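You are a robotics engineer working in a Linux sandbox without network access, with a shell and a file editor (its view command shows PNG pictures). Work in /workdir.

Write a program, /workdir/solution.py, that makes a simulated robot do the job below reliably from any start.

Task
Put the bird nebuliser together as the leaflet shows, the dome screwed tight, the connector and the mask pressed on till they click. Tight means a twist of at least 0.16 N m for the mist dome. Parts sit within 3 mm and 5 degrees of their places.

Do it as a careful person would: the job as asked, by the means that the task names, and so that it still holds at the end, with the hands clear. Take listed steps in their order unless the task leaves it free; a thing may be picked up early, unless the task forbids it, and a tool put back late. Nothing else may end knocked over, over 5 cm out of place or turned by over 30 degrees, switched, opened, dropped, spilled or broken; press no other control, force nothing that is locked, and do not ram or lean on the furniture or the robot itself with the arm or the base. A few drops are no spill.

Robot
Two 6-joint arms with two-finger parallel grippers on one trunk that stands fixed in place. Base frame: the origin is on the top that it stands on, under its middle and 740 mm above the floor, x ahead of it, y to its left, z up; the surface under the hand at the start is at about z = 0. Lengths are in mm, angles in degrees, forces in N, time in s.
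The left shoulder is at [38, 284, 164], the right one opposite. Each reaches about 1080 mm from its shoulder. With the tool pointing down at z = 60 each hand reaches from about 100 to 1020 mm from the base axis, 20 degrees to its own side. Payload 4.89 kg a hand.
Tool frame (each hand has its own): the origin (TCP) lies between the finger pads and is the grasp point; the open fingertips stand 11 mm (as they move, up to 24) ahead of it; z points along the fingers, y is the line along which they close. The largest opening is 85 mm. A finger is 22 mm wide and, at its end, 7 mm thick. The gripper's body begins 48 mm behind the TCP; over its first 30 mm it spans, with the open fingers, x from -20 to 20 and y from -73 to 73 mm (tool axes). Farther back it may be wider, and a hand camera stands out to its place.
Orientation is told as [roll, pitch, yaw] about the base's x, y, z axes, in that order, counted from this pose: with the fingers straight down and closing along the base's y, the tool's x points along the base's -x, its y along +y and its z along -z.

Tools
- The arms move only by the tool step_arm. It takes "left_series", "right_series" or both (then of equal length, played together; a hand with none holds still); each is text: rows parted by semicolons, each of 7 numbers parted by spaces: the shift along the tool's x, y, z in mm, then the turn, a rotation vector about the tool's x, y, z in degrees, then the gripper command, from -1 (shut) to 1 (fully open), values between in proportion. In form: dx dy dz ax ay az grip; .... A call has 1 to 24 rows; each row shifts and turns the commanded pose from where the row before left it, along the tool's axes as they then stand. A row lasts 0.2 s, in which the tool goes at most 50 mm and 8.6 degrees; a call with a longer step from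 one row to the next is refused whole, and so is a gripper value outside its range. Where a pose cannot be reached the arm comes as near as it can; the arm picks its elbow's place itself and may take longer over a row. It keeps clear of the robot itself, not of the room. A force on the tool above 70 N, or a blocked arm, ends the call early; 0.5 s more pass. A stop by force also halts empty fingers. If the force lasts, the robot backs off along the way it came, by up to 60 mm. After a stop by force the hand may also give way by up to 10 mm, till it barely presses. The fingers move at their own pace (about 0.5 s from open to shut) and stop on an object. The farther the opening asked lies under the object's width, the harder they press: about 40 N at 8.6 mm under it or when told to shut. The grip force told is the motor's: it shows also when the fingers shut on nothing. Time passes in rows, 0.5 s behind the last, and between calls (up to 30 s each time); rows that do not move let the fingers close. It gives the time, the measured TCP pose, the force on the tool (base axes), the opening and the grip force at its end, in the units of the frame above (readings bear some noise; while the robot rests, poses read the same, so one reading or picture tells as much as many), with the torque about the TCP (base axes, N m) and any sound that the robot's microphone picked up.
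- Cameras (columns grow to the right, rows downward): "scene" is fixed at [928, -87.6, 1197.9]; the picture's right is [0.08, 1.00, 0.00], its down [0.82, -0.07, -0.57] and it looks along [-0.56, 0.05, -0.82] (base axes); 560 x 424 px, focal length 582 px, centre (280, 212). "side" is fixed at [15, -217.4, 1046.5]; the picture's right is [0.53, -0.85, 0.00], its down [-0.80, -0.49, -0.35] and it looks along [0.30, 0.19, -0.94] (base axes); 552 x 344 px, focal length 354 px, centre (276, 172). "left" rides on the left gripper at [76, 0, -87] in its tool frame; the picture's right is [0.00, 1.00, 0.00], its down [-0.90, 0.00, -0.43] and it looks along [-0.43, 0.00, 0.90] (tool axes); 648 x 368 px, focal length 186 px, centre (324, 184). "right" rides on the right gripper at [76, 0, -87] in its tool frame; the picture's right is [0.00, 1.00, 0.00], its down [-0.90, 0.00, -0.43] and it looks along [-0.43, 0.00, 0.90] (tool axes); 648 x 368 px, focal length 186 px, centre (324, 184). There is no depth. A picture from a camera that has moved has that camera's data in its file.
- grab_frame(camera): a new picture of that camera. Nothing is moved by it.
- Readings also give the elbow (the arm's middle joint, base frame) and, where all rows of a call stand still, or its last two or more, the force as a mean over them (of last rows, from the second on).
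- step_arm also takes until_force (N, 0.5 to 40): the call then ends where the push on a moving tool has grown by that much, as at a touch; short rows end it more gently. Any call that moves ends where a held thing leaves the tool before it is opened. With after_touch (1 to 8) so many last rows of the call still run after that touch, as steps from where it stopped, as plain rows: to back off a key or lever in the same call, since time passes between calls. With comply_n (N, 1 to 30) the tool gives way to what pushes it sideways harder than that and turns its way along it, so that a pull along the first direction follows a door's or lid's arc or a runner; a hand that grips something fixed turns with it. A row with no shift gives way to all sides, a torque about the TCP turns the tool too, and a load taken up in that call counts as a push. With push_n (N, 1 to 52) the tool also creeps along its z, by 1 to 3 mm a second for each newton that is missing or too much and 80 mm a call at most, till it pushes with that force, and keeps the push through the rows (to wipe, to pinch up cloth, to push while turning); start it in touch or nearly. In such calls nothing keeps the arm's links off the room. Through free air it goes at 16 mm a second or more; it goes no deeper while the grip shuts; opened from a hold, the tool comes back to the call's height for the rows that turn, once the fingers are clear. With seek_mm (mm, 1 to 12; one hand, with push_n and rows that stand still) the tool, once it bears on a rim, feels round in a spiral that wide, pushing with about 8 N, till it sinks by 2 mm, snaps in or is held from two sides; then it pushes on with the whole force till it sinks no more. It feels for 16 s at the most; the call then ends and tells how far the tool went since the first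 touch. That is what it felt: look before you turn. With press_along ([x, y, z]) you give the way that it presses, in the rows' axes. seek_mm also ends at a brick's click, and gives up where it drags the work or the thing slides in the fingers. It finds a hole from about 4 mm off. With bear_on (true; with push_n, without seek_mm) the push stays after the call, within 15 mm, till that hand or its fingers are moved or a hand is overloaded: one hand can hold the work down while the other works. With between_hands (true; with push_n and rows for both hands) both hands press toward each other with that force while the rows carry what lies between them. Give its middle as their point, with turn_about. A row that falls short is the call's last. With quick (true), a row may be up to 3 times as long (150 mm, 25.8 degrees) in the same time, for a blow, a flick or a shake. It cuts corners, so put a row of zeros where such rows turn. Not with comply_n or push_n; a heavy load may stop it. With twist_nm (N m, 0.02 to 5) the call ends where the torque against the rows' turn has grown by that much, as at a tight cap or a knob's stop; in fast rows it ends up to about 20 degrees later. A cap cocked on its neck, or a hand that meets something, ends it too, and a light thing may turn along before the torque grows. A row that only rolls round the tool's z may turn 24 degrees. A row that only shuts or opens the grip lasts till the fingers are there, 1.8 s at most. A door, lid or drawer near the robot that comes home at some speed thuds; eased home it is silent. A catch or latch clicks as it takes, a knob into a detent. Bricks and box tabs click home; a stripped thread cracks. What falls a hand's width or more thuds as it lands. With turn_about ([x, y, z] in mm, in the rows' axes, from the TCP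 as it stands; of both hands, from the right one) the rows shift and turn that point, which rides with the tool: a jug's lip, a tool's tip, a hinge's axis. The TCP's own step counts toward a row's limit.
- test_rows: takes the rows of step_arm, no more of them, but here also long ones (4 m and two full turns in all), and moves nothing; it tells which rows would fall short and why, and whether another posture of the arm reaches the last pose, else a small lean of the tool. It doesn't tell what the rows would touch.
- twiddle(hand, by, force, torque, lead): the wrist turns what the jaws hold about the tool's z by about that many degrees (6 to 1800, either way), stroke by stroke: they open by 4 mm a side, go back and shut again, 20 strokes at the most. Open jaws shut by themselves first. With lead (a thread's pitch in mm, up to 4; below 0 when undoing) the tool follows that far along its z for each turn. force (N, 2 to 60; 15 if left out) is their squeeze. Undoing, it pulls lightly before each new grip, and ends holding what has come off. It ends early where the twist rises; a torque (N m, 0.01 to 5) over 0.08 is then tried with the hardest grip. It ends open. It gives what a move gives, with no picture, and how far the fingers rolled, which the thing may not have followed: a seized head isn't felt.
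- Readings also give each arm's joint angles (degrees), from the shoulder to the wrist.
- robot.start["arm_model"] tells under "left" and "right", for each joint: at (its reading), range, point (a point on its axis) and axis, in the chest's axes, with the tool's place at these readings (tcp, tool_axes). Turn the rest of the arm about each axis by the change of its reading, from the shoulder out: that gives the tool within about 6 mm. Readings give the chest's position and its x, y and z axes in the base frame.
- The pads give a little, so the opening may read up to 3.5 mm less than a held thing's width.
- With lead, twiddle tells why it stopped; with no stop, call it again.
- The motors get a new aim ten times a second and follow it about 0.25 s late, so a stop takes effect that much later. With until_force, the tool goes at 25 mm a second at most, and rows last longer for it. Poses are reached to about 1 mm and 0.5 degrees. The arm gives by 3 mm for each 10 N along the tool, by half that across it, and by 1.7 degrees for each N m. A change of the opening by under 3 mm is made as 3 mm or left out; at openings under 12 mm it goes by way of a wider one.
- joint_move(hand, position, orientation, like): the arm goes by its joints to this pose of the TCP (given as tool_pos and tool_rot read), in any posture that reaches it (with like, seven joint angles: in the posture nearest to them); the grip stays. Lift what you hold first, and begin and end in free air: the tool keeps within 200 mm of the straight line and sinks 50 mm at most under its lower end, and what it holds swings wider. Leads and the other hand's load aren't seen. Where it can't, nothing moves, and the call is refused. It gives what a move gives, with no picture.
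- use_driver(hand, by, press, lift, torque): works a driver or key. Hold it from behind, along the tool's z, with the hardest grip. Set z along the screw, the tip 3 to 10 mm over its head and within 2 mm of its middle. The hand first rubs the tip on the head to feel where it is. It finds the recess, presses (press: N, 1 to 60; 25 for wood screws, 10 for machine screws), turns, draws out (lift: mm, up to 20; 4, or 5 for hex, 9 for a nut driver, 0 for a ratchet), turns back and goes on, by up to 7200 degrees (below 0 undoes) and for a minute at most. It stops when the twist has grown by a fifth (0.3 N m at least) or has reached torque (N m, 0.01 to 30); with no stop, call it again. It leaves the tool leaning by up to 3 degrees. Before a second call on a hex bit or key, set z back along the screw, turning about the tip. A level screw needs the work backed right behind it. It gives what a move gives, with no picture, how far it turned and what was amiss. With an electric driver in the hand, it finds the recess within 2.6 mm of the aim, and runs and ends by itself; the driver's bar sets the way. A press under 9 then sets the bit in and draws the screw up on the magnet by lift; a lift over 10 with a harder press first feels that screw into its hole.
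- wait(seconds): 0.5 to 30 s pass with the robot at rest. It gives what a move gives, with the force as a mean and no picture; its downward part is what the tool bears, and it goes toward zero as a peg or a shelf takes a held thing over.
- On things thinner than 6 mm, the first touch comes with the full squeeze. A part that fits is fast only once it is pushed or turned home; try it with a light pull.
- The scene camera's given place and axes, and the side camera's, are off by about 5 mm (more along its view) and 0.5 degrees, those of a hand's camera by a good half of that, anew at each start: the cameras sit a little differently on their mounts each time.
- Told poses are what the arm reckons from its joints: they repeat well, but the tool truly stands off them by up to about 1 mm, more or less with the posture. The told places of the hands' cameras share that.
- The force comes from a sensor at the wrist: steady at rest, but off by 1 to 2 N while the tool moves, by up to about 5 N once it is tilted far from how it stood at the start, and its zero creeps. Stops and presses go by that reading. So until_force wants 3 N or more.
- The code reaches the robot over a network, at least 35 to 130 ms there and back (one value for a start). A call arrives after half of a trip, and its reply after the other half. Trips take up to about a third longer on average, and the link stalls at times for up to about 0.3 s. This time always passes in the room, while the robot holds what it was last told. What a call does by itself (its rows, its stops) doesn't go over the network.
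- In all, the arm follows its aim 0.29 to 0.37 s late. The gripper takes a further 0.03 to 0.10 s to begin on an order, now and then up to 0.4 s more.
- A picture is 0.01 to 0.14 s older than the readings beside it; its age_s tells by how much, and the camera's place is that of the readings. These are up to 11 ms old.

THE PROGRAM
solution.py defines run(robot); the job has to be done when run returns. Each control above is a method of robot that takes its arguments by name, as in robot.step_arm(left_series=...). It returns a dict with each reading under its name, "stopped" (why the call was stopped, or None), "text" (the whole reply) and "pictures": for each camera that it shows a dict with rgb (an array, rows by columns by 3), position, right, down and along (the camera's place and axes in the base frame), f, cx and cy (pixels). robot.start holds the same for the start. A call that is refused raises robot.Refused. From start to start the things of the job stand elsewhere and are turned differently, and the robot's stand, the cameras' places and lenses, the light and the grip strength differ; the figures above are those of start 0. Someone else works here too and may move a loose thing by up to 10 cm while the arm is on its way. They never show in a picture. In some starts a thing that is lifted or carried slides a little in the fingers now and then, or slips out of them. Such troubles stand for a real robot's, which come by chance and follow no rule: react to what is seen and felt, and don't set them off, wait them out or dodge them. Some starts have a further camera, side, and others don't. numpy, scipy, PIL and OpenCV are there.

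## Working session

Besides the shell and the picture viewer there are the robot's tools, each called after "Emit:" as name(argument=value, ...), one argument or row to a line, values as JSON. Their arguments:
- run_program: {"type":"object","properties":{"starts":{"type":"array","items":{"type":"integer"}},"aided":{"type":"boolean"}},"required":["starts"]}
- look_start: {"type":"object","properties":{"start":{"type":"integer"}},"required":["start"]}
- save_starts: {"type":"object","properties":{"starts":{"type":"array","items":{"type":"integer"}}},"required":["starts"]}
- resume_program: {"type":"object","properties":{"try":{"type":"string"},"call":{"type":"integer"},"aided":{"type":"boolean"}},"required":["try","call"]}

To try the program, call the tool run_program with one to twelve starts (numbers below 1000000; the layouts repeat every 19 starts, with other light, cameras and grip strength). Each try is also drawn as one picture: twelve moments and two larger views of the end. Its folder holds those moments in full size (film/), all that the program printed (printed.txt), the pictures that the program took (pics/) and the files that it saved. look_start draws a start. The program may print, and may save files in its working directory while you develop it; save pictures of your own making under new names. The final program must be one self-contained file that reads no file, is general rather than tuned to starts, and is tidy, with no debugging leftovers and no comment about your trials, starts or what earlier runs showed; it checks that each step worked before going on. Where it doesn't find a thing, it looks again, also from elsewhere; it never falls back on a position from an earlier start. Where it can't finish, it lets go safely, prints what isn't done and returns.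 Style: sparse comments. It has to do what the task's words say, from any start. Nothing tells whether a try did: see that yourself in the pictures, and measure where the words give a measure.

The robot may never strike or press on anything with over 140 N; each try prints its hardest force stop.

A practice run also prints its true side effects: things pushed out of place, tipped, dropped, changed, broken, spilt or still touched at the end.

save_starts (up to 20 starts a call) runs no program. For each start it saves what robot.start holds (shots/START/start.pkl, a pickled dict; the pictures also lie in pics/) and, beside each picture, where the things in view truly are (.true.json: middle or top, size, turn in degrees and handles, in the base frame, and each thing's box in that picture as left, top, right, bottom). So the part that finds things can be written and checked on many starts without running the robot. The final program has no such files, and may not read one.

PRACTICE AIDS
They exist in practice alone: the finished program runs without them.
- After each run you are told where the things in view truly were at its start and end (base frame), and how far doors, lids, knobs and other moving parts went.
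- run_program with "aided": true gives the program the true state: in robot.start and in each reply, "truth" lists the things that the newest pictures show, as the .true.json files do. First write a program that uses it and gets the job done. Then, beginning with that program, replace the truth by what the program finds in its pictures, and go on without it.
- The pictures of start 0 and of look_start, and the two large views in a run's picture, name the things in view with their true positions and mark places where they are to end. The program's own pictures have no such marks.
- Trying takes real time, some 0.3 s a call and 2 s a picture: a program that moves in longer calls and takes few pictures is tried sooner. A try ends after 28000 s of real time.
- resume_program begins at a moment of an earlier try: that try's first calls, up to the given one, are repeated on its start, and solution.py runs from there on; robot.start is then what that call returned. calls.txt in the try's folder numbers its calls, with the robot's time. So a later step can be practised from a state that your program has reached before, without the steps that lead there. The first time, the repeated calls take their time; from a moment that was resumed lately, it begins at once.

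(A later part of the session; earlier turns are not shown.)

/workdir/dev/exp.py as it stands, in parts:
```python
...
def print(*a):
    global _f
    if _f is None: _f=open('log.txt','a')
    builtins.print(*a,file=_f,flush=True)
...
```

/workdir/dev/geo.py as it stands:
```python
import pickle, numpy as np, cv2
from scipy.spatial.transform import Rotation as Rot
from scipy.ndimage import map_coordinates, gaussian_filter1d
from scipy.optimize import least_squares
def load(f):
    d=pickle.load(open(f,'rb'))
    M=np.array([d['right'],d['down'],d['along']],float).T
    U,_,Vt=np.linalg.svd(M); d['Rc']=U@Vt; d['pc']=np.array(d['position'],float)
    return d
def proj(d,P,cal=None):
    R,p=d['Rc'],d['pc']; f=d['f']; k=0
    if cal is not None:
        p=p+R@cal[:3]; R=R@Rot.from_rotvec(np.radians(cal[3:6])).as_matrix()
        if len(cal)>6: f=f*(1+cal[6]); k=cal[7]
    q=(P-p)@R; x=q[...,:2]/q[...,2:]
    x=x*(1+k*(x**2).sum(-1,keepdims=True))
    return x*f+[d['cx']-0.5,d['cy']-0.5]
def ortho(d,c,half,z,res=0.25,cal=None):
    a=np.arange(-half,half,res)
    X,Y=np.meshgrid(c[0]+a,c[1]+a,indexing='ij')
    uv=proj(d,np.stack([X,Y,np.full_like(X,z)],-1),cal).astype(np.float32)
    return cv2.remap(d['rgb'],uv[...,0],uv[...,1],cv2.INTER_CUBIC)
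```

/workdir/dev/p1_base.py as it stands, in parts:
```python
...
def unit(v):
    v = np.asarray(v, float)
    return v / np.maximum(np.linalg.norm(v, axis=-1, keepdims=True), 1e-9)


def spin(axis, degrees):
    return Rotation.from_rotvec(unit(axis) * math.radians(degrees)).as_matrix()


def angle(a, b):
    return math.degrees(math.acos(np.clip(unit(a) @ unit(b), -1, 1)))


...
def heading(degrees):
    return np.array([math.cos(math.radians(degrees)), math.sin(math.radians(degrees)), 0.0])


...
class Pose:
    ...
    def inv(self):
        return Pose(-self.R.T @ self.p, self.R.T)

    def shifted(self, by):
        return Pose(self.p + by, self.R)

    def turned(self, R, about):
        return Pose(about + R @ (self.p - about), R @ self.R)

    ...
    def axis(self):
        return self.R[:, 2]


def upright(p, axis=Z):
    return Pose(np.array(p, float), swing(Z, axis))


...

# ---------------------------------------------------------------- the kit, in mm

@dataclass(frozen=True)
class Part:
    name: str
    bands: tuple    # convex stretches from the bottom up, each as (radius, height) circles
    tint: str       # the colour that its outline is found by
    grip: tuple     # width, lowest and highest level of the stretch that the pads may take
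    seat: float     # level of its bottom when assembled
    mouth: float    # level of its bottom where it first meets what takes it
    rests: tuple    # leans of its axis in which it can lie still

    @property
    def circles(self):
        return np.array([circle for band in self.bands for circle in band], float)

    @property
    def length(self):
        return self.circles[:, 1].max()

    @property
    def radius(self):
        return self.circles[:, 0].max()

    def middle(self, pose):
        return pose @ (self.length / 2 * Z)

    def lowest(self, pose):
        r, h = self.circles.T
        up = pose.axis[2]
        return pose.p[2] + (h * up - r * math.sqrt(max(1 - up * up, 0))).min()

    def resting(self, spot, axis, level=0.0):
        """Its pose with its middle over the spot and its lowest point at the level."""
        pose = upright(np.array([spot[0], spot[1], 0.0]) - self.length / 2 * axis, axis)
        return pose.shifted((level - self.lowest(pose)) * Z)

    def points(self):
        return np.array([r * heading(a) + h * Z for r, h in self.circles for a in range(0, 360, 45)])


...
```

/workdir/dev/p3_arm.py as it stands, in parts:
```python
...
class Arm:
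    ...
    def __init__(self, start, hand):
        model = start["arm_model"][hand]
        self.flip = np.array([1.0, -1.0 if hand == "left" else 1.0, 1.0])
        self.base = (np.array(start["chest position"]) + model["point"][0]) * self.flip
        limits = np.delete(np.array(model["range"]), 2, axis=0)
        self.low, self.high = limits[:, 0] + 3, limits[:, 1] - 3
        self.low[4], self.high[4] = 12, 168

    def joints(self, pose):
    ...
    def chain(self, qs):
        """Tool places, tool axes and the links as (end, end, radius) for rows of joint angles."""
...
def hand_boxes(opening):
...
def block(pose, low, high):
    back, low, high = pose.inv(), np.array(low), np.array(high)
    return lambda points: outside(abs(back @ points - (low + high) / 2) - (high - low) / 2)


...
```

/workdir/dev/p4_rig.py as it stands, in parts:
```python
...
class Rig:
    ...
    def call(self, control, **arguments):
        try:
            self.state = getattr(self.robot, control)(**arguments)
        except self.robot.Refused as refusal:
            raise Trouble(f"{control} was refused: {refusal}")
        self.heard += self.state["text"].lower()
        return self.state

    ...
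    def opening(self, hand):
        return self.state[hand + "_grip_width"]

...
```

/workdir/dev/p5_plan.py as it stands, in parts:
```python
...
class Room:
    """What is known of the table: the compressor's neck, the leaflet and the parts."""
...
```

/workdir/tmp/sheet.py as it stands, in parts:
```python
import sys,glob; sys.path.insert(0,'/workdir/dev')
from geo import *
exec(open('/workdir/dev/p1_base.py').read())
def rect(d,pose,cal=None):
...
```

View /workdir/tmp/a.png

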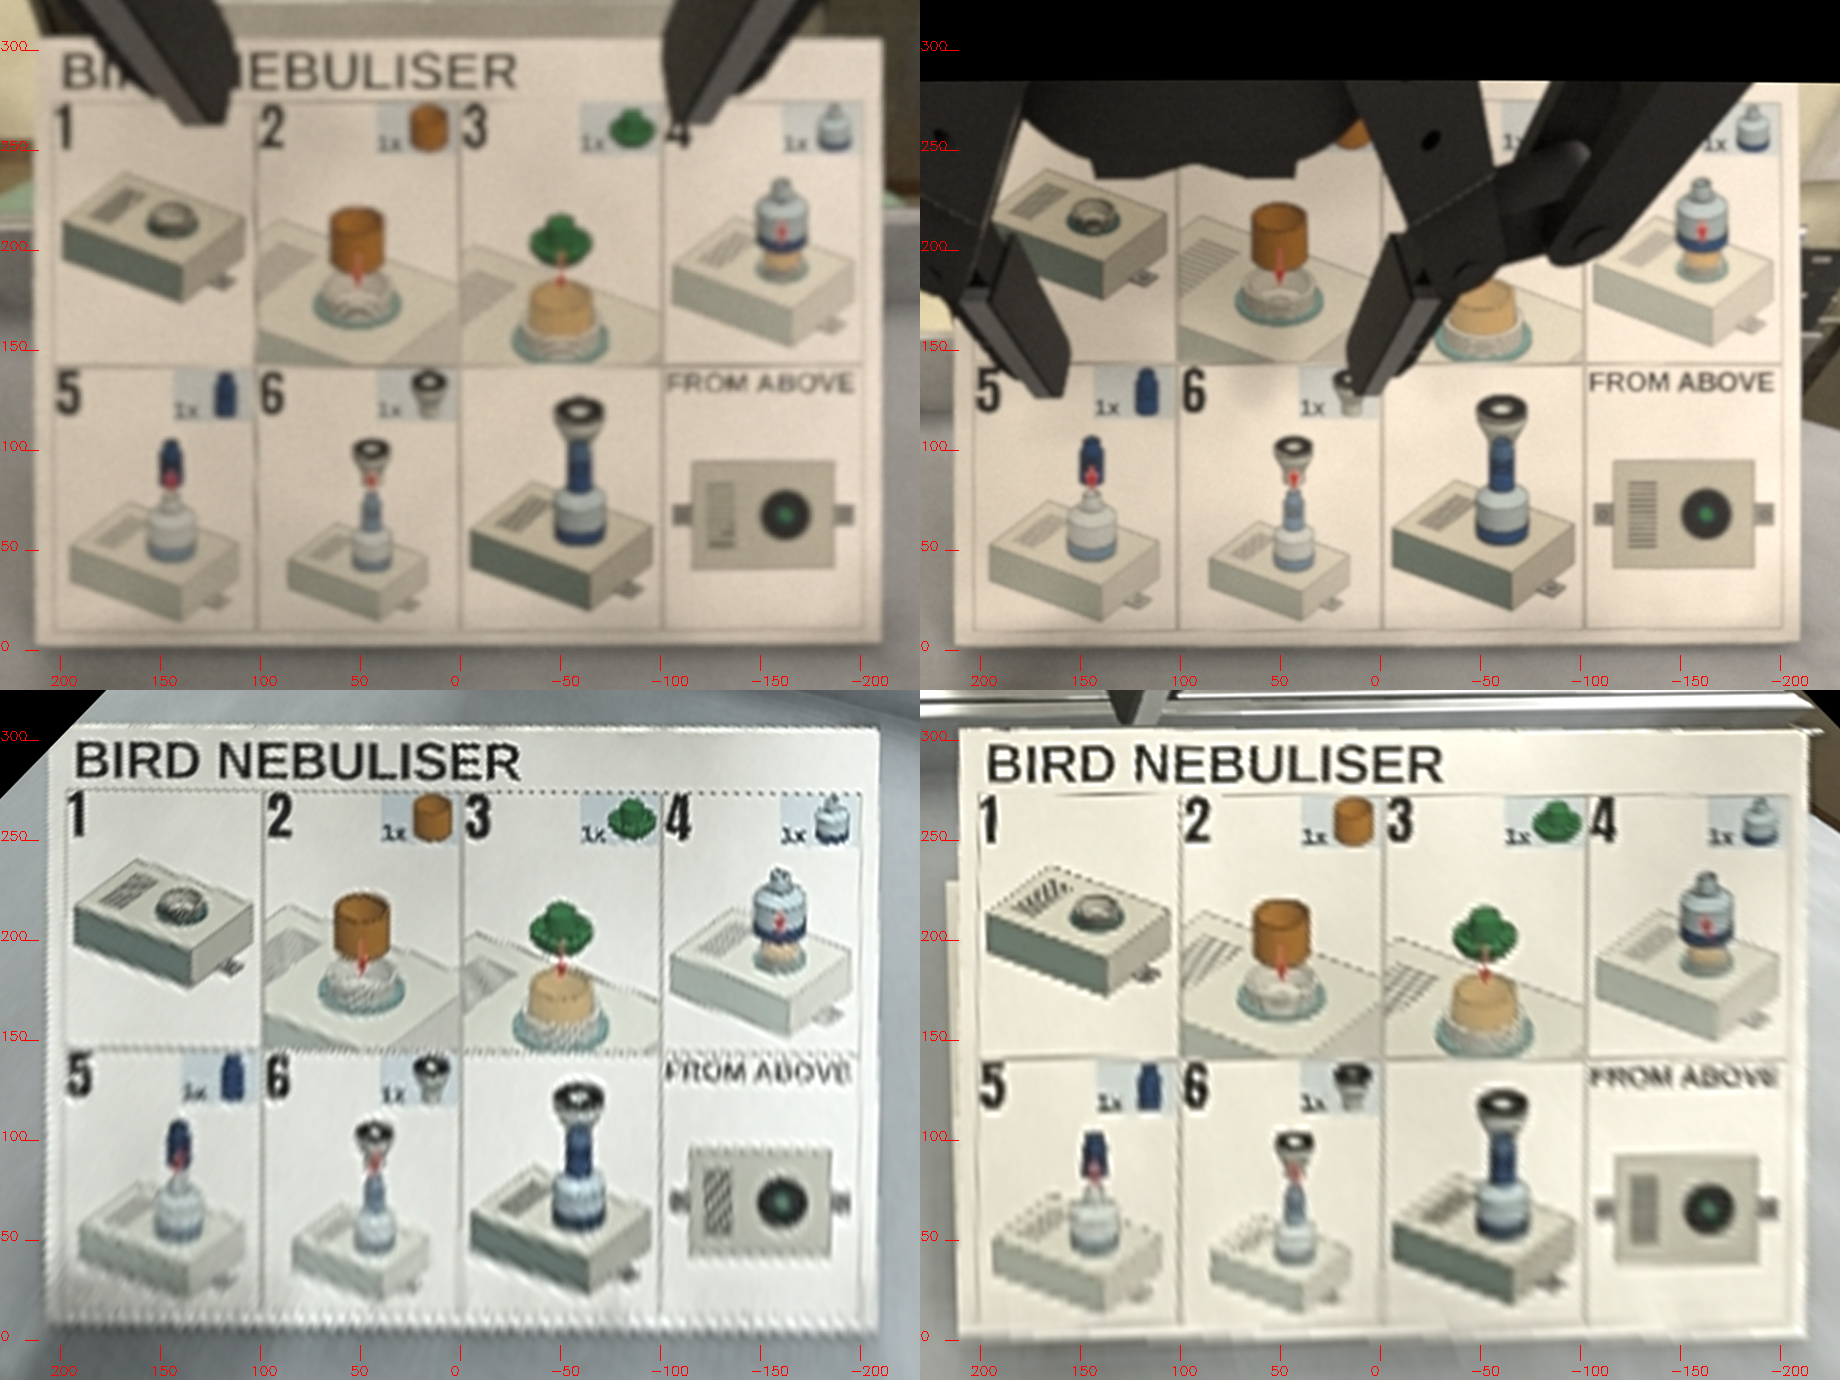

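```bash
cd /workdir; ls dev; cat > tmp/tab.py <<'E'
import sys,glob; sys.path.insert(0,'/workdir/dev')
from geo import *
ims=[]
for k in (0,5,9,13):
    d=load(glob.glob(f'/workdir/runs/01[78]_start{k}/scene.pkl')[0])
    X,Y=np.meshgrid(np.arange(-200,1000,3.),np.arange(-900,900,3.),indexing='ij')
    for dd in (d,load(glob.glob(f'/workdir/runs/01[78]_start{k}/sv_left.pkl')[0]),load(glob.glob(f'/workdir/runs/01[78]_start{k}/sv_right.pkl')[0])):
        uv=proj(dd,np.stack([X,Y,0*X],-1)).astype(np.float32); im=cv2.remap(dd['rgb'],uv[...,0],uv[...,1],cv2.INTER_LINEAR)
        for x in range(-200,1000,100): cv2.line(im,(0,(x+200)//3),(12,(x+200)//3),(255,0,0)); cv2.putText(im,str(x),(14,(x+200)//3+4),0,0.35,(255,0,0))
        for y in range(-800,900,200): cv2.line(im,((y+900)//3,0),((y+900)//3,400),(255,255,0) if abs(y)==600 else (255,0,0),1) if abs(y)>=600 else 0
        ims.append(im)
from PIL import Image
Image.fromarray(np.vstack([np.hstack(ims[i:i+3]) for i in range(0,12,3)])).save('tmp/a.png')
E
python3 tmp/tab.py
```

```text
__pycache__
ba0.py
basic.py
cal0_left.npy
cal0_right.npy
exp.py
geo.py
last.sh
mont.py
p1_base.py
p3_arm.py
p4_rig.py
p5_plan.py
side_ortho.py
```

View /workdir/tmp/a.png

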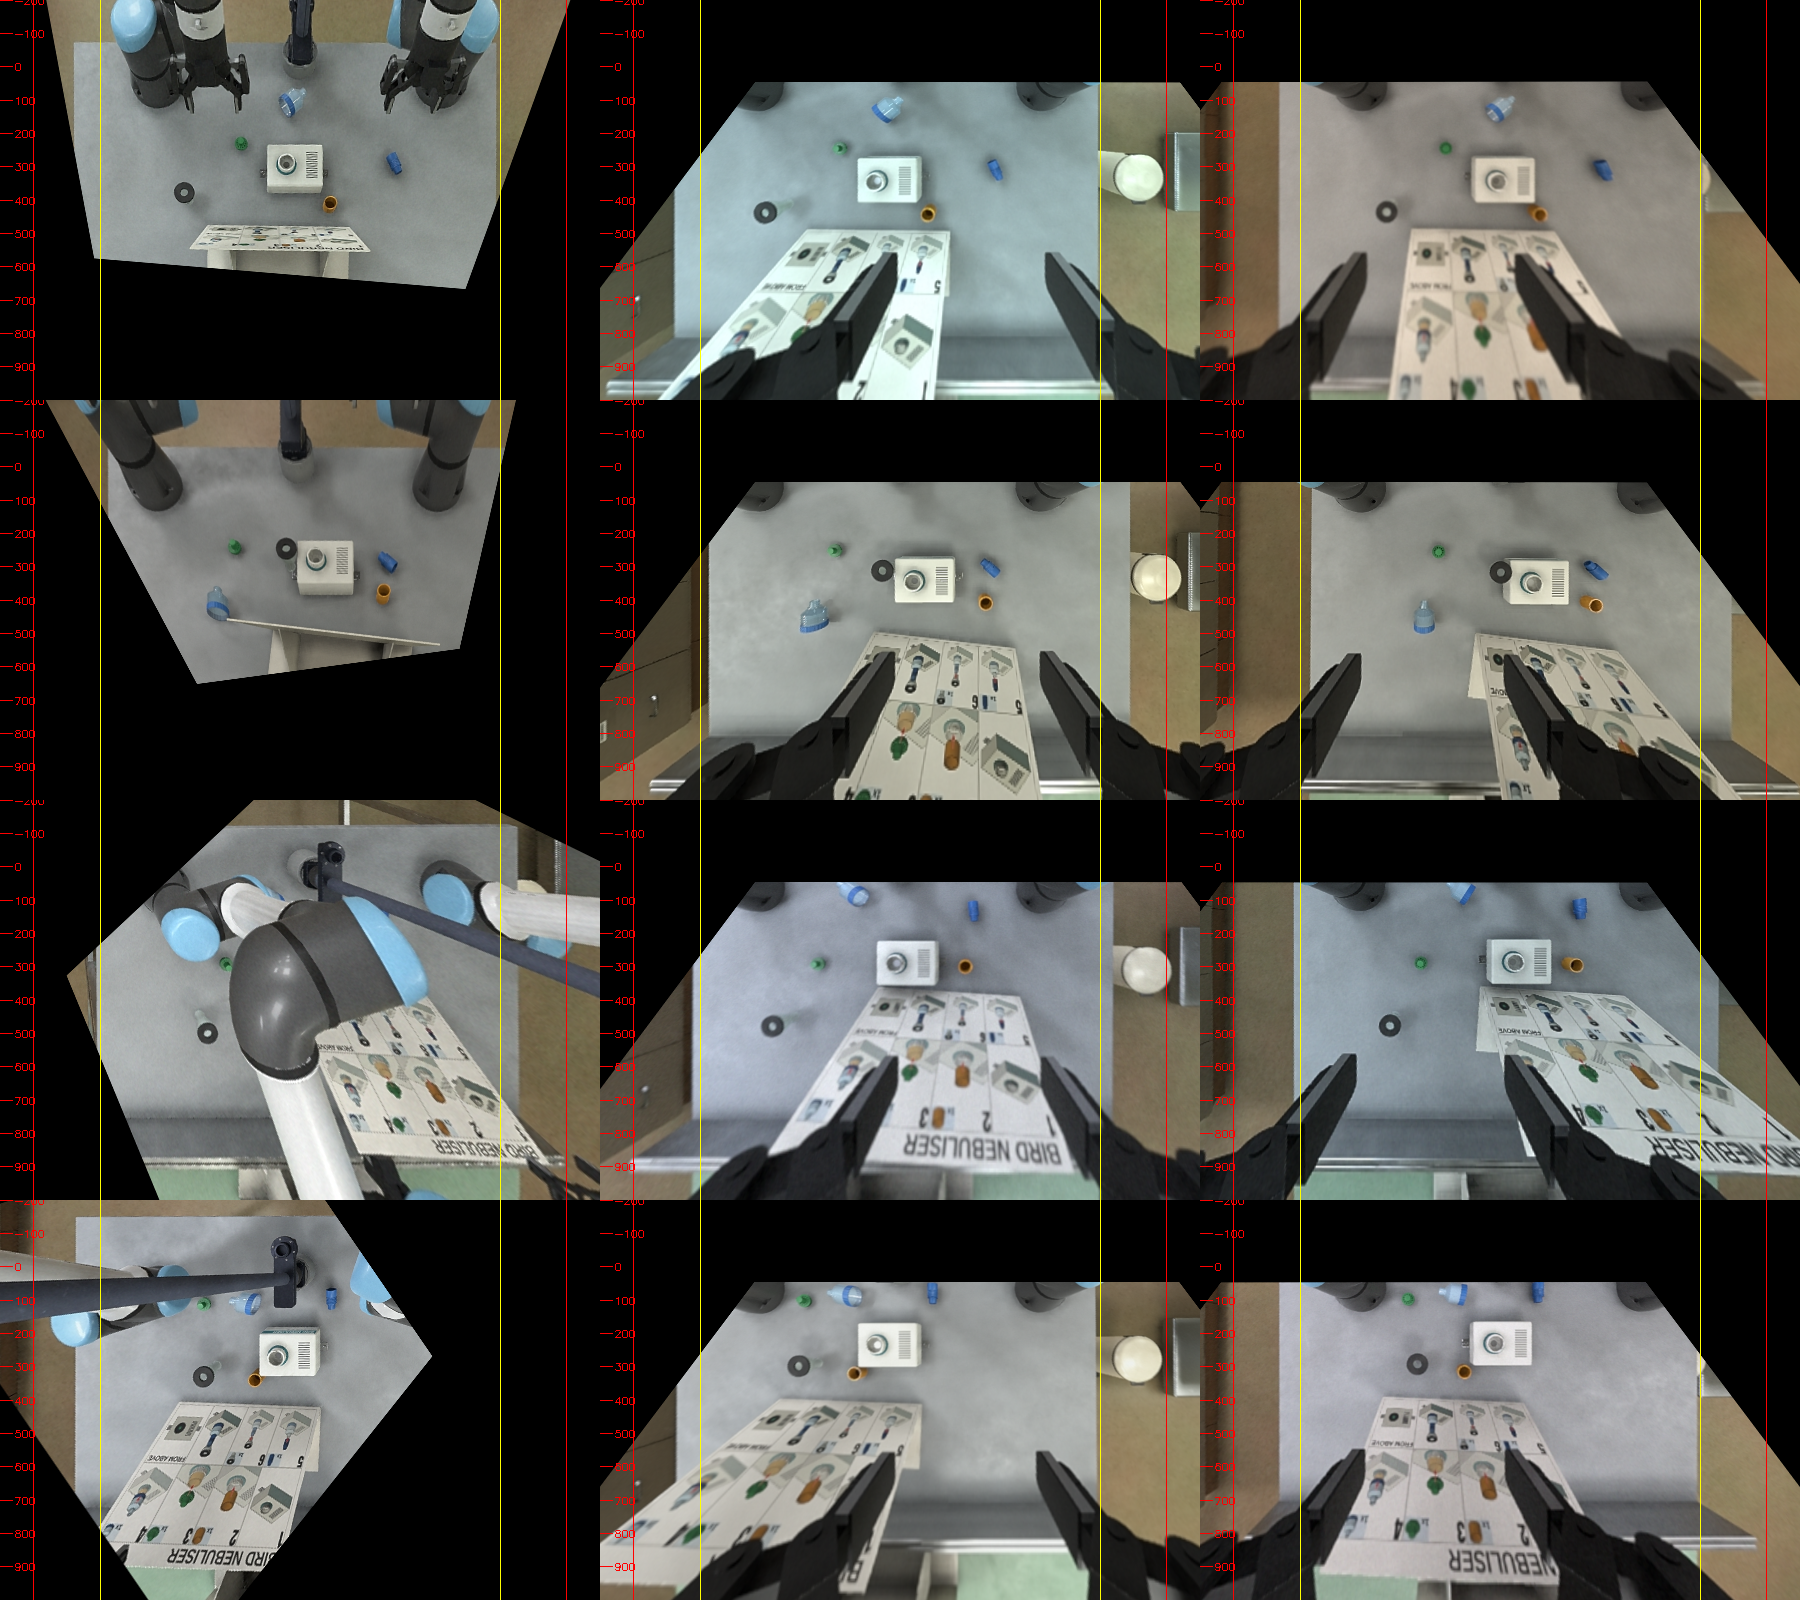

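```bash
cd /workdir; python3 - <<'E'
s=open('dev/p1_base.py').read()
a=s.index('# ---------------------------------------------------------------- the kit')
s=s[:a]+'''# ---------------------------------------------------------------- the kit, in mm

RING = np.array([heading(a) for a in range(0, 360, 10)])


@dataclass(frozen=True)
class Part:
    name: str
    bands: tuple    # convex stretches from the bottom up, each as (radius, height) circles
    tint: str       # the colour that it is found by
    tones: tuple    # how strongly each band shows that colour
    grip: tuple     # width, lowest and highest level of the stretch that the pads may take
    seat: float     # level of its bottom when assembled
    mouth: float    # level of its bottom where it first meets what takes it
    rests: tuple    # leans of its axis in which it can lie still
    window: tuple = None    # radius, height and tone of an opening in one end

    @property
    def circles(self):
        return np.array([circle for band in self.bands for circle in band], float)

    @property
    def length(self):
        return self.circles[:, 1].max()

    @property
    def radius(self):
        return self.circles[:, 0].max()

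    def middle(self, pose):
        return pose @ (self.length / 2 * Z)

    def lowest(self, pose):
        r, h = self.circles.T
        up = pose.axis[2]
        return pose.p[2] + (h * up - r * math.sqrt(max(1 - up * up, 0))).min()

    def resting(self, spot, axis, level=0.0):
        """Its pose with its middle over the spot and its lowest point at the level."""
        pose = upright(np.array([spot[0], spot[1], 0.0]) - self.length / 2 * axis, axis)
        return pose.shifted((level - self.lowest(pose)) * Z)

    def points(self):
        return np.concatenate([r * RING[::4] + h * Z for r, h in self.circles])


CUP = Part("medicine cup", (((18, 0), (19, 1), (19, 32)),),
           "orange", (1,), (38, 17, 32), 50, 65.3, (0, 90, 180))
BAFFLE = Part("mist baffle", (((14, 0), (15.3, 2), (15.3, 7)), ((19, 7), (19, 11)), ((8.75, 11), (8.75, 25))),
              "green", (1, 1, 1), (17.5, 12.5, 25), 75, 82, (0, 126, 180))
DOME = Part("mist dome", (((29, 0), (29, 16)), ((28.5, 16), (28.5, 44.5), (14.5, 56), (14.5, 58)),
                          ((11, 58), (11, 73), (10, 74))),
            "sky", (1, 0.5, 0.5), (57, 12, 44), 54, 62.6, (0, 90, 122), (27, 0, 0.5))
CONNECTOR = Part("ribbed connector", (((15, 0), (15, 42)), ((10.7, 42), (10.7, 55), (10, 56))),
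                 "blue", (1, 1), (30, 10, 42), 112, 128, (0, 90, 180))
MASK = Part("beak mask", (((15, 0), (15, 20)), ((15, 20), (27.5, 50), (27.5, 55)), ((29, 55), (29, 59))),
            "black", (0, 0, 1), (58, 42, 59), 152, 167, (0, 76, 180), (11, 58, 0))
PARTS = (CUP, BAFFLE, DOME, CONNECTOR, MASK)

DECK = 50.0
NECK_RADIUS = 25.0
CASE = ((-59, -53, 0), (59, 104, DECK))
SHEET_UP = np.array([0.5, 0.0, 0.866])
TABLE = ((-150, -690), (800, 690))

'''
open('dev/p1_base.py','w').write(s)
E
cat > dev/p2_see.py <<'E'

# ---------------------------------------------------------------- seeing

def ramp(values, zero, one):
    return np.clip((values - zero) / (one - zero), 0, 1)


def corners(low, high):
    return np.array(list(itertools.product(*zip(low, high))), float)


def camera_pose(picture):
    u, _, vt = np.linalg.svd(np.array([picture["right"], picture["down"], picture["along"]], float).T)
    return Pose(np.array(picture["position"], float), u @ vt)


def nudge(x):
    """A small motion from a shift and a rotation vector in degrees."""
    return Pose(np.array(x[:3], float), Rotation.from_rotvec(x[3:6], degrees=True).as_matrix())


class View:
    """A hand camera's picture, balanced so that the table's grey is 1, and what hides the table in it."""
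    CONTRAST = {"orange": (1, 0, -1), "green": (-0.5, 1, -0.5), "blue": (-1, 0, 1), "sky": (-1, 0, 1),
                "black": (-0.4, -0.4, -0.2)}

    def __init__(self, picture, mount, hand, body, scenery, grey=None):
        self.told = camera_pose(picture)
        self.camera = self.told @ mount
        self.f, self.centre = picture["f"], np.array([picture["cx"], picture["cy"]]) - 0.5
        self.shape = picture["rgb"].shape[:2]
        self.fingers = self.cover(hand)
        spots = self.ground(np.moveaxis(np.indices(self.shape)[::-1], 0, -1), 25)
        table = ((spots[..., :2] > TABLE[0]) & (spots[..., :2] < TABLE[1])).all(-1)
        self.hidden = self.fingers | self.cover(body) | ~table
        self.case = self.cover(scenery)
        rgb = picture["rgb"].astype(np.float32) + 3
        bare = ~self.hidden & ~self.case & (abs(spots[..., :2] - [320, 0]) < [370, 560]).all(-1)
        self.grey = np.median(rgb[bare], axis=0) if grey is None or bare.sum() > 8000 else grey
        self.rgb = rgb / self.grey
        self.stains = {}

    def project(self, points):
        q = (points - self.camera.p) @ self.camera.R
        return q[..., :2] / np.maximum(q[..., 2:], 1e-3) * self.f + self.centre

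    def ground(self, uv, level):
        """Where the rays of these pixels come down to the level."""
        rays = np.concatenate([(uv - self.centre) / self.f, np.ones_like(uv[..., :1])], -1) @ self.camera.R.T
        return self.camera.p + rays * (self.camera.p[2] - level) / np.maximum(-rays[..., 2:], 1e-3)

    def cover(self, bodies):
        """The pixels that convex bodies, each given by its points, take up."""
        image = np.zeros(self.shape, np.uint8)
        for points in bodies:
            depth = (points - self.camera.p) @ self.camera.axis - 8
            ahead, a, b = points[depth > 0], depth[depth > 0, None, None], depth[depth <= 0, None]
            cuts = ahead[:, None] + (points[depth <= 0] - ahead[:, None]) * a / (a - b)
            if len(ahead):
                uv = self.project(np.concatenate([ahead, cuts.reshape(-1, 3)]))
                cv2.fillConvexPoly(image, cv2.convexHull(np.round(uv).astype(np.int32)), 1)
        return cv2.dilate(image, np.ones((3, 3))) > 0

    @staticmethod
    def sample(image, uv, order=1, beyond=0.0):
        return ndimage.map_coordinates(image, [uv[..., 1], uv[..., 0]], order=order, cval=beyond)

    def stain(self, tint):
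        """How much each pixel shows of a colour, from 0 to 1."""
        if not self.stains:
            rgb = cv2.GaussianBlur(self.rgb, (0, 0), 0.6)
            (r, g, b), light = np.moveaxis(np.log(rgb), -1, 0), rgb.mean(-1)
            plain = ramp(np.ptp([r, g, b], axis=0), 0.45, 0.25)
            blue = ramp(b - g, 0.16, 0.3) * ramp(b - r, 0.3, 0.5)
            pale = ramp(b - r, 0.07, 0.15) * ramp(g - r, 0.5, 0.35) * ramp(light, 0.55, 0.7)
            self.stains = {"orange": ramp(r - b, 0.5, 0.95), "green": ramp(g - np.maximum(r, b), 0.12, 0.32),
                           "blue": blue, "sky": (np.maximum(pale, blue) + blue) / 2,
                           "black": ramp(light, 0.66, 0.5) * plain, "white": ramp(light, 1.12, 1.3) * plain,
                           "teal": ramp(np.minimum(g, b) - r, 0.03, 0.2) * (1 - blue)}
        return self.stains[tint]

    def edges(self, tint, uv, normals, reach):
        """The nearest clear fall of a colour along each normal, and whether there is one."""
        steps = np.arange(-reach - 2.5, reach + 2.6, 0.25)
        image = self.rgb @ np.float32(self.CONTRAST[tint])
        profiles = self.sample(image, uv[:, None] + steps[:, None] * normals[:, None])
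        falls = -4 * ndimage.gaussian_filter1d(profiles, 2.6, axis=1, order=1, mode="nearest")
        before, here, after = falls[:, 9:-11], falls[:, 10:-10], falls[:, 11:-9]
        peaks = here * (here >= before) * (here > after) * (1 - 0.5 * (steps[10:-10] / reach) ** 2)
        best = np.arange(len(uv)), peaks.argmax(1)
        bend = np.minimum(before[best] - 2 * here[best] + after[best], -1e-9)
        offsets = steps[10:-10][best[1]] + 0.25 * np.clip((before[best] - after[best]) / (2 * bend), -1, 1)
        return uv + offsets[:, None] * normals, peaks[best] > 0.035

    def open_at(self, uv, hidden):
        inside = (abs(uv - self.centre) < self.centre - 5).all(-1)
        return inside & (self.sample(hidden.view(np.uint8), uv, 0) == 0)


def best_place(views, marks, low, high, step):
    """The pose on the table, out of a box of (x, y, yaw), at which the marks show their colours best."""
    step, shares = np.array(step, float), sum(weight for _, _, weight in marks if weight > 0)
    for blur in (2.5, 1.3, 0.8):
        grid = np.stack(np.meshgrid(*map(np.arange, low, high + step / 2, step)), -1).reshape(-1, 3)
        cos, sin = np.cos(np.radians(grid[:, 2])), np.sin(np.radians(grid[:, 2]))
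        score = np.zeros(len(grid))
        for view in views:
            images = {tint: cv2.GaussianBlur(view.stain(tint) * ~view.fingers, (0, 0), blur) for _, tint, _ in marks}
            for (x, y, z), tint, weight in marks:
                points = np.stack([grid[:, 0] + cos * x - sin * y, grid[:, 1] + sin * x + cos * y, z + 0 * cos], 1)
                score += weight * view.sample(images[tint], view.project(points))
        best = grid[score.argmax()]
        low, high, step = best - 1.4 * step, best + 1.4 * step, 0.35 * step
    return Pose(best * [1, 1, 0], spin(Z, best[2])), score.max() / shares


def find_leaflet(views):
    drawings = {"orange": ((15, 261), (50, 205)), "green": ((-86, 260), (-51, 205)),
                "blue": ((116, 128), (-60, 90), (143, 97)), "black": ((-162, 75), (-162, 59), (-59, 119))}
    marks = [(side * Y + up * SHEET_UP, tint, 0.4 if tint == "black" else 1)
             for tint, spots in drawings.items() for side, up in spots]
    pose, score = best_place(views, marks, (250, -400, -45), (650, 400, 45), (10, 10, 5))
    return pose if score > 0.5 else None


def find_compressor(views):
    (x0, y0, _), (x1, y1, _) = CASE
    rim = [(x, y) for x in np.linspace(-1, 1, 4) for y in np.linspace(-1, 1, 5) if max(abs(x), abs(y)) == 1]
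    marks = [((x * ((x1 - x0) / 2 + out), (y0 + y1) / 2 + y * ((y1 - y0) / 2 + out), DECK), "white", weight)
             for out, weight in ((-8, 1), (10, -0.7)) for x, y in rim]
    marks += [(27 * way + DECK * Z, "teal", 1) for way in RING[::5]]
    pose, score = best_place(views, marks, (100, -400, -180), (600, 400, 165), (12, 12, 15))
    return pose if score > 0.4 else None


def deck_edges(sides):
    """Points on the outlines of the deck's ring and vents, each with the way out of the dark."""
    edges = [(28.9 * way, way) for way in RING]
    for x in 0.15 + 6.4 * (np.arange(12) - 5.5):
        edges += [(x * X + (73 + 15.8 * s) * Y, s * Y) for s in (-1, 1)]
        edges += [((x + 1.4 * s) * X + y * Y, s * X) for s in (-1, 1) for y in (63, 83) if sides]
    points, ways = map(np.array, zip(*edges))
    return points + DECK * Z, ways


def calibrate(views, mount, compressor):
    """Fits the camera's true mounting and the compressor's pose to views of the deck; also tells the misfit."""
    def poses(x):
        return mount @ nudge(x), compressor @ nudge([*x[6:9], 0, 0, x[9]])

    def misses(x):
        camera, base = poses(x)
        rows = []
        for view, points, targets, normals in pairs:
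            view.camera = view.told @ camera
            rows.append(((view.project(base @ points) - targets) * normals).sum(1) + x[10])
        return np.concatenate(rows + [0.3 * x / [3, 3, 4, 0.3, 0.3, 0.3, 20, 20, 0.4, 5, 0.5]])

    x = np.zeros(11)
    for reach in (10, 7, 4, 2, 2):
        (points, ways), (camera, base), pairs = deck_edges(reach < 3), poses(x), []
        for view in views:
            view.camera = view.told @ camera
            eye, inner = base.inv() @ view.camera.p, points - 2.5 * ways
            past_neck = inner + (eye - inner) * (CUP.mouth - DECK) / (eye[2] - DECK)
            uv = view.project(base @ points)
            along = unit(view.project(base @ (points + np.cross(ways, Z))) - uv)
            normals = along[:, ::-1] * [1, -1]
            normals *= np.sign(((view.project(base @ (points + ways)) - uv) * normals).sum(1))[:, None]
            targets, found = view.edges("black", uv, normals, reach)
            found &= view.open_at(uv, view.fingers) & (np.hypot(*past_neck.T[:2]) > NECK_RADIUS)
            pairs.append((view, points[found], targets[found], normals[found]))
        fit = least_squares(misses, x, loss="cauchy", f_scale=0.12 * reach)
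        x = fit.x
    return *poses(x), np.mean(abs(fit.fun[:-11]) < 0.5) if len(fit.fun) > 60 * len(views) else 0.0


def patches(part, pose, view):
    """The part's convex patches from far to near: outline in its own frame, the same in pixels, tone."""
    level = (pose.inv() @ view.camera.p)[2]
    layers = sorted(zip(part.bands, part.tones), key=lambda b: -max(b[0][0][1] - level, level - b[0][-1][1]))
    if part.window and (level - part.window[1]) * (part.window[1] - part.length / 2) > 0:
        layers.append(([part.window[:2]], part.window[2]))
    found = []
    for band, tone in layers:
        points = np.concatenate([r * RING + h * Z for r, h in band])
        uv = view.project(pose @ points)
        hull = cv2.convexHull(uv.astype(np.float32), returnPoints=False)[:, 0]
        found.append((points[hull], uv[hull], tone))
    return found


FINE = 4


def paint(layers, margin):
    """The patches' tones, at FINE times the picture's resolution, and the pixel where the painting starts."""
    uv = np.clip(np.concatenate([uv for _, uv, _ in layers]), -200, 900)
    origin = np.floor(uv.min(0)).astype(int) - margin
    image = np.zeros((np.ceil(uv.max(0)).astype(int) + margin + 1 - origin)[::-1] * FINE, np.float32)
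    for _, uv, tone in layers:
        cv2.fillConvexPoly(image, np.round((uv - origin + 0.5) * FINE - 0.5).clip(-9999, 9999).astype(np.int32), tone)
    return image, origin


def outline(part, pose, view):
    """Points, in the part's frame, where its tone steps in the picture, and the way down each step."""
    layers = patches(part, pose, view)
    points, normals = [], []
    for corners3, uv, _ in layers:
        for i in range(len(uv)):
            run = uv[i] - uv[i - 1]
            count = math.ceil(min(np.linalg.norm(run), 200) / 4)
            points += [corners3[i - 1] + (k + 0.5) / count * (corners3[i] - corners3[i - 1]) for k in range(count)]
            normals += [unit(run[::-1] * [1, -1])] * count
    points, normals = np.array(points), np.array(normals)
    image, origin = paint(layers, 3)
    fine = (view.project(pose @ points) - origin + 0.5) * FINE - 0.5
    step = view.sample(image, fine - 2 * normals, 0) - view.sample(image, fine + 2 * normals, 0)
    return points[step != 0], (normals * np.sign(step)[:, None])[step != 0]


def refine(part, view, place, spreads, reaches=(4, 2.5, 2)):
    """Fits the outline of the part at place(x) to the picture; also tells the share of it that is found."""
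    def misses(x):
        rows = ((view.project(place(x) @ points) - targets) * normals).sum(1)
        return np.concatenate([rows, 0.5 * x / spreads])

    x, share = np.zeros(len(spreads)), 0.0
    for reach in reaches:
        points, normals = outline(part, place(x), view)
        uv = view.project(place(x) @ points)
        shown = view.open_at(uv, view.fingers)
        if shown.sum() < 15:
            return place(x), 0.0
        targets, found = view.edges(part.tint, uv[shown], normals[shown], reach)
        points, targets, normals = points[shown][found], targets[found], normals[shown][found]
        fit = least_squares(misses, x, loss="cauchy", f_scale=0.25 * reach)
        x, share = fit.x, (abs(fit.fun[:len(points)]) < 1).sum() / shown.sum()
    return place(x), share


def likeness(part, pose, view, hidden, slack=0.0):
    """How well the picture shows the part, moved by up to a share of its size, and by how many pixels."""
    layers = patches(part, pose, view)
    size = np.ptp(np.concatenate([uv for _, uv, _ in layers]), axis=0).max()
    if size > 260:
        return 0.0, np.zeros(2)
    rim, play = math.ceil(0.14 * size), math.ceil(slack * size)
    image, origin = paint(layers, rim)
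    model = cv2.resize(image, None, fx=1 / FINE, fy=1 / FINE, interpolation=cv2.INTER_AREA)
    around = np.float32(ndimage.distance_transform_edt(model == 0) <= rim)
    uv = np.moveaxis(np.indices(np.add(model.shape, 2 * play))[::-1], 0, -1) + origin - play
    stain = view.sample(view.stain(part.tint), uv, 0)
    known = np.float32(view.sample(hidden.view(np.uint8), uv, 0, 1) == 0)
    stain *= known
    known *= (view.sample(view.case.view(np.uint8), uv, 0) == 0) | (stain > 0.3)
    both, drawn, seen = (cv2.matchTemplate(a, b, cv2.TM_CCORR)
                         for a, b in ((stain, model), (known, model ** 2), (stain ** 2, around)))
    whole = (model ** 2).sum()
    scores = 2 * both / (drawn + seen + 0.3 * (whole - drawn) + 3)
    return float(scores.max()), np.array(np.unravel_index(scores.argmax(), scores.shape))[::-1] - play


def sightings(part, view, hidden, compressor, near=None):
    """Resting poses of the part that the picture may show, as (likeness, pose), the best first."""
    focus = np.mean([h for band, tone in zip(part.bands, part.tones) if tone for _, h in band]) * Z
    blobs = np.uint8((view.stain(part.tint) > 0.35) & ~hidden)
    _, _, stats, centres = cv2.connectedComponentsWithStats(blobs)
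    found = []
    for area, uv in zip(stats[1:, cv2.CC_STAT_AREA], centres[1:]):
        spot = view.ground(uv, 25)
        share = area * (((spot - view.camera.p) @ view.camera.axis) / view.f) ** 2 / (2 * part.radius * part.length)
        if not (0.06 < share < 6 and area > 12) or near is not None and np.hypot(*(spot - near)[:2]) > 60:
            continue
        on_deck = block(compressor, *CASE)(view.ground(uv, DECK + 15) * [1, 1, 0]) < 1
        for level, lean in itertools.product((0, DECK)[:1 + on_deck], part.rests):
            for yaw in range(0, 360 if lean % 180 else 1, 20):
                pose = part.resting(spot, spin(heading(yaw), lean) @ Z, level)
                height = (pose @ focus)[2]
                pose = pose.shifted(view.ground(uv, height) - pose @ focus)
                score, shift = likeness(part, pose, view, hidden, 0.3)
                pose = pose.shifted(view.ground(uv + shift, height) - pose @ focus)
                if (block(compressor, *CASE)(part.middle(pose) * [1, 1, 0]) < 3) == (level > 0):
                    found.append((score, pose))
    return sorted(found, key=lambda sighting: -sighting[0])


def settle(part, pose, view):
    """The resting pose, near this one, that fits the picture's edges best."""
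    middle = part.middle(pose)
    return refine(part, view, lambda x: pose.turned(spin(Z, x[2]), middle).shifted([x[0], x[1], 0]),
                  np.array([20, 20, 30]), (5, 3, 2, 2))
E
cat > dev/load.py <<'E'
import pickle,sys,time,glob
for f in ('p1_base','p2_see','p3_arm','p4_rig','p5_plan'): exec(compile(open('/workdir/dev/%s.py'%f).read(),'/workdir/dev/%s.py'%f,'exec'))
E
python3 - <<'E'
import pickle
s=pickle.load(open('/workdir/shots/3/start.pkl','rb')); p=s['pictures']['left']; print({k:v for k,v in p.items() if k!='rgb'}); print(s['arm_model']['right']['range'])
E
```

```text
{'position': array([445.1, 206.1, 434.5]), 'right': array([1.7e-03, 1.0e+00, 2.0e-04]), 'down': array([ 0.9041, -0.0016,  0.4273]), 'along': array([ 4.273e-01, -6.000e-04, -9.041e-01]), 'f': 186.0, 'cx': 324.0, 'cy': 184.0, 'age_s': 0.09}
[[-170.0, 170.0], [-95.0, 112.0], [0.0, 0.0], [2.0, 164.0], [-66.0, 273.0], [-170.0, 170.0], [-175.0, 175.0]]
```

```bash
cd /workdir; cat > dev/p6_eyes.py <<'E'

# ---------------------------------------------------------------- looking

BALL = unit(corners((-1, -1, -1), (1, 1, 1)).tolist() + [s * e for e in np.eye(3) for s in (1, -1)])


class Eyes:
    """Takes the hands' pictures and keeps the room up to date with them."""

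    def __init__(self, rig, room):
        self.rig, self.room = rig, room
        self.lens = {hand: rig.pose(hand).inv() @ camera_pose(rig.state["pictures"][hand]) for hand in HANDS}
        self.mount = {hand: ORIGIN for hand in HANDS}
        self.grey = {hand: None for hand in HANDS}

    def view(self, hand, picture):
        tool = camera_pose(picture) @ self.lens[hand].inv()
        fingers = [tool @ corners(*box) for box in hand_boxes(self.rig.opening(hand)) if box[0][0] < 30]
        body = [corners((-52, -52, 0), (52, 52, 85)), corners((-112, -33, 80), (79, 33, 106)),
                np.concatenate([end + 26 * BALL for end in ([0, 0, 100], [-225, 0, 1100])])]
        for side in HANDS:
            links = self.rig.arms[side].chain(self.rig.joints(side))[2]
            body += [np.concatenate([a + 1.2 * r * BALL, b + 1.2 * r * BALL])
                     for a, b, r in links[:5 if side == hand else 8]]
        body.append(self.rig.pose(HANDS[hand == "left"]) @ corners((-55, -75, -130), (100, 75, 25)))
        if self.room.leaflet:
            body.append(self.room.leaflet @ np.array([(x, y, z) for x, z in ((-3, 0), (150, 272), (198, 0))
                                                      for y in (-214, 214)]))
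        case = [self.room.unit @ corners(*CASE)] if self.room.unit else []
        view = View(picture, self.mount[hand], fingers, body, case, self.grey[hand])
        view.tool, self.grey[hand] = tool, view.grey
        return view

    def look(self, hand):
        self.rig.call("wait", seconds=0.5)
        return self.view(hand, self.rig.robot.grab_frame(camera=hand)["pictures"][hand])
E
cat > dev/load.py <<'E'
import pickle,sys,time,glob,os
for f in ('p1_base','p2_see','p3_arm','p4_rig','p5_plan','p6_eyes'): exec(compile(open('/workdir/dev/%s.py'%f).read(),'/workdir/dev/%s.py'%f,'exec'))
from PIL import Image
class Fake:
    Refused=Exception
    def __init__(s,k=0): s.start=pickle.load(open('/workdir/shots/%d/start.pkl'%k,'rb'))
def world(k=0):
    room=Room(); rig=Rig(Fake(k),room); return room,rig,Eyes(rig,room)
def pview(eyes,f,hand=None):
    d=pickle.load(open(f,'rb')); eyes.rig.state=d['state']
    hand=hand or d.get('hand') or min(HANDS,key=lambda h:np.linalg.norm(np.array(d['state'][h+'_tool_pos'])-d['position']))
    v=eyes.view(hand,d); v.raw=d; v.hand=hand; return v
def show(v,items=(),scale=2,masks=True,crop=None):
    im=cv2.resize(v.raw['rgb'],None,fx=scale,fy=scale,interpolation=cv2.INTER_CUBIC)
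    if masks:
        for m,c in ((v.hidden,(255,0,255)),(v.case,(0,255,255))):
            cs,_=cv2.findContours(cv2.resize(m.astype(np.uint8),None,fx=scale,fy=scale,interpolation=0),cv2.RETR_LIST,cv2.CHAIN_APPROX_NONE); cv2.drawContours(im,cs,-1,c,1)
    for part,pose in items:
        for u in v.project(pose@outline(part,pose,v)[0]):
            x,y=np.round((u+.5)*scale-.5).astype(int)
            if 0<=x<im.shape[1] and 0<=y<im.shape[0]: im[y,x]=(255,0,0) if part is not CUP else (0,0,255)
    if crop: im=im[crop[1]*scale:crop[3]*scale,crop[0]*scale:crop[2]*scale]
    return im
def sheet(ims,cols,out='/workdir/tmp/a.png'):
    H=max(i.shape[0] for i in ims); W=max(i.shape[1] for i in ims); m=np.zeros((H*math.ceil(len(ims)/cols),W*cols,3),np.uint8)
    for k,i in enumerate(ims): m[k//cols*H:k//cols*H+i.shape[0],k%cols*W:k%cols*W+i.shape[1]]=i
    Image.fromarray(m).save(out)
def leaflet_truth(truth):
    t=[t for t in truth if t['name']=='leaflet' and t['centre'][0]<700][0]; R=spin(Z,t['yaw']+90); return Pose(np.array(t['centre'])*[1,1,0]-R@(96.5*X),R)
def yaw(p): return math.degrees(math.atan2(p.R[1,0],p.R[0,0]))
def lean(p): return angle(p.axis,Z)
def dirn(p): return math.degrees(math.atan2(p.axis[1],p.axis[0]))
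np.set_printoptions(precision=2,suppress=True,linewidth=200)
E
cat > tmp/t1.py <<'E'
exec(open('/workdir/dev/load.py').read())
room,rig,eyes=world(0)
room.unit=upright([328,-40,0]); room.leaflet=Pose(np.array([486,-61.5,0]),spin(Z,-1))
for h in HANDS: eyes.mount[h]=nudge(np.load('dev/cal0_%s.npy'%h))
ims=[]
for f in ['runs/005_start0/fing_left_%s.pkl'%o for o in ('00','20','40','60','85')]+['runs/012_start0/dome_lift1.pkl','runs/014_start0/ctor_lift1.pkl','runs/017_start0/sv_left.pkl']:
    t=time.time(); v=pview(eyes,f); print(time.time()-t); ims.append(show(v,scale=1))
sheet(ims,2)
E
python3 tmp/t1.py
```

```text
0.06767487525939941
0.041426897048950195
0.03590846061706543
0.03786921501159668
0.03236675262451172
0.0293881893157959
0.041522979736328125
0.03167533874511719
```

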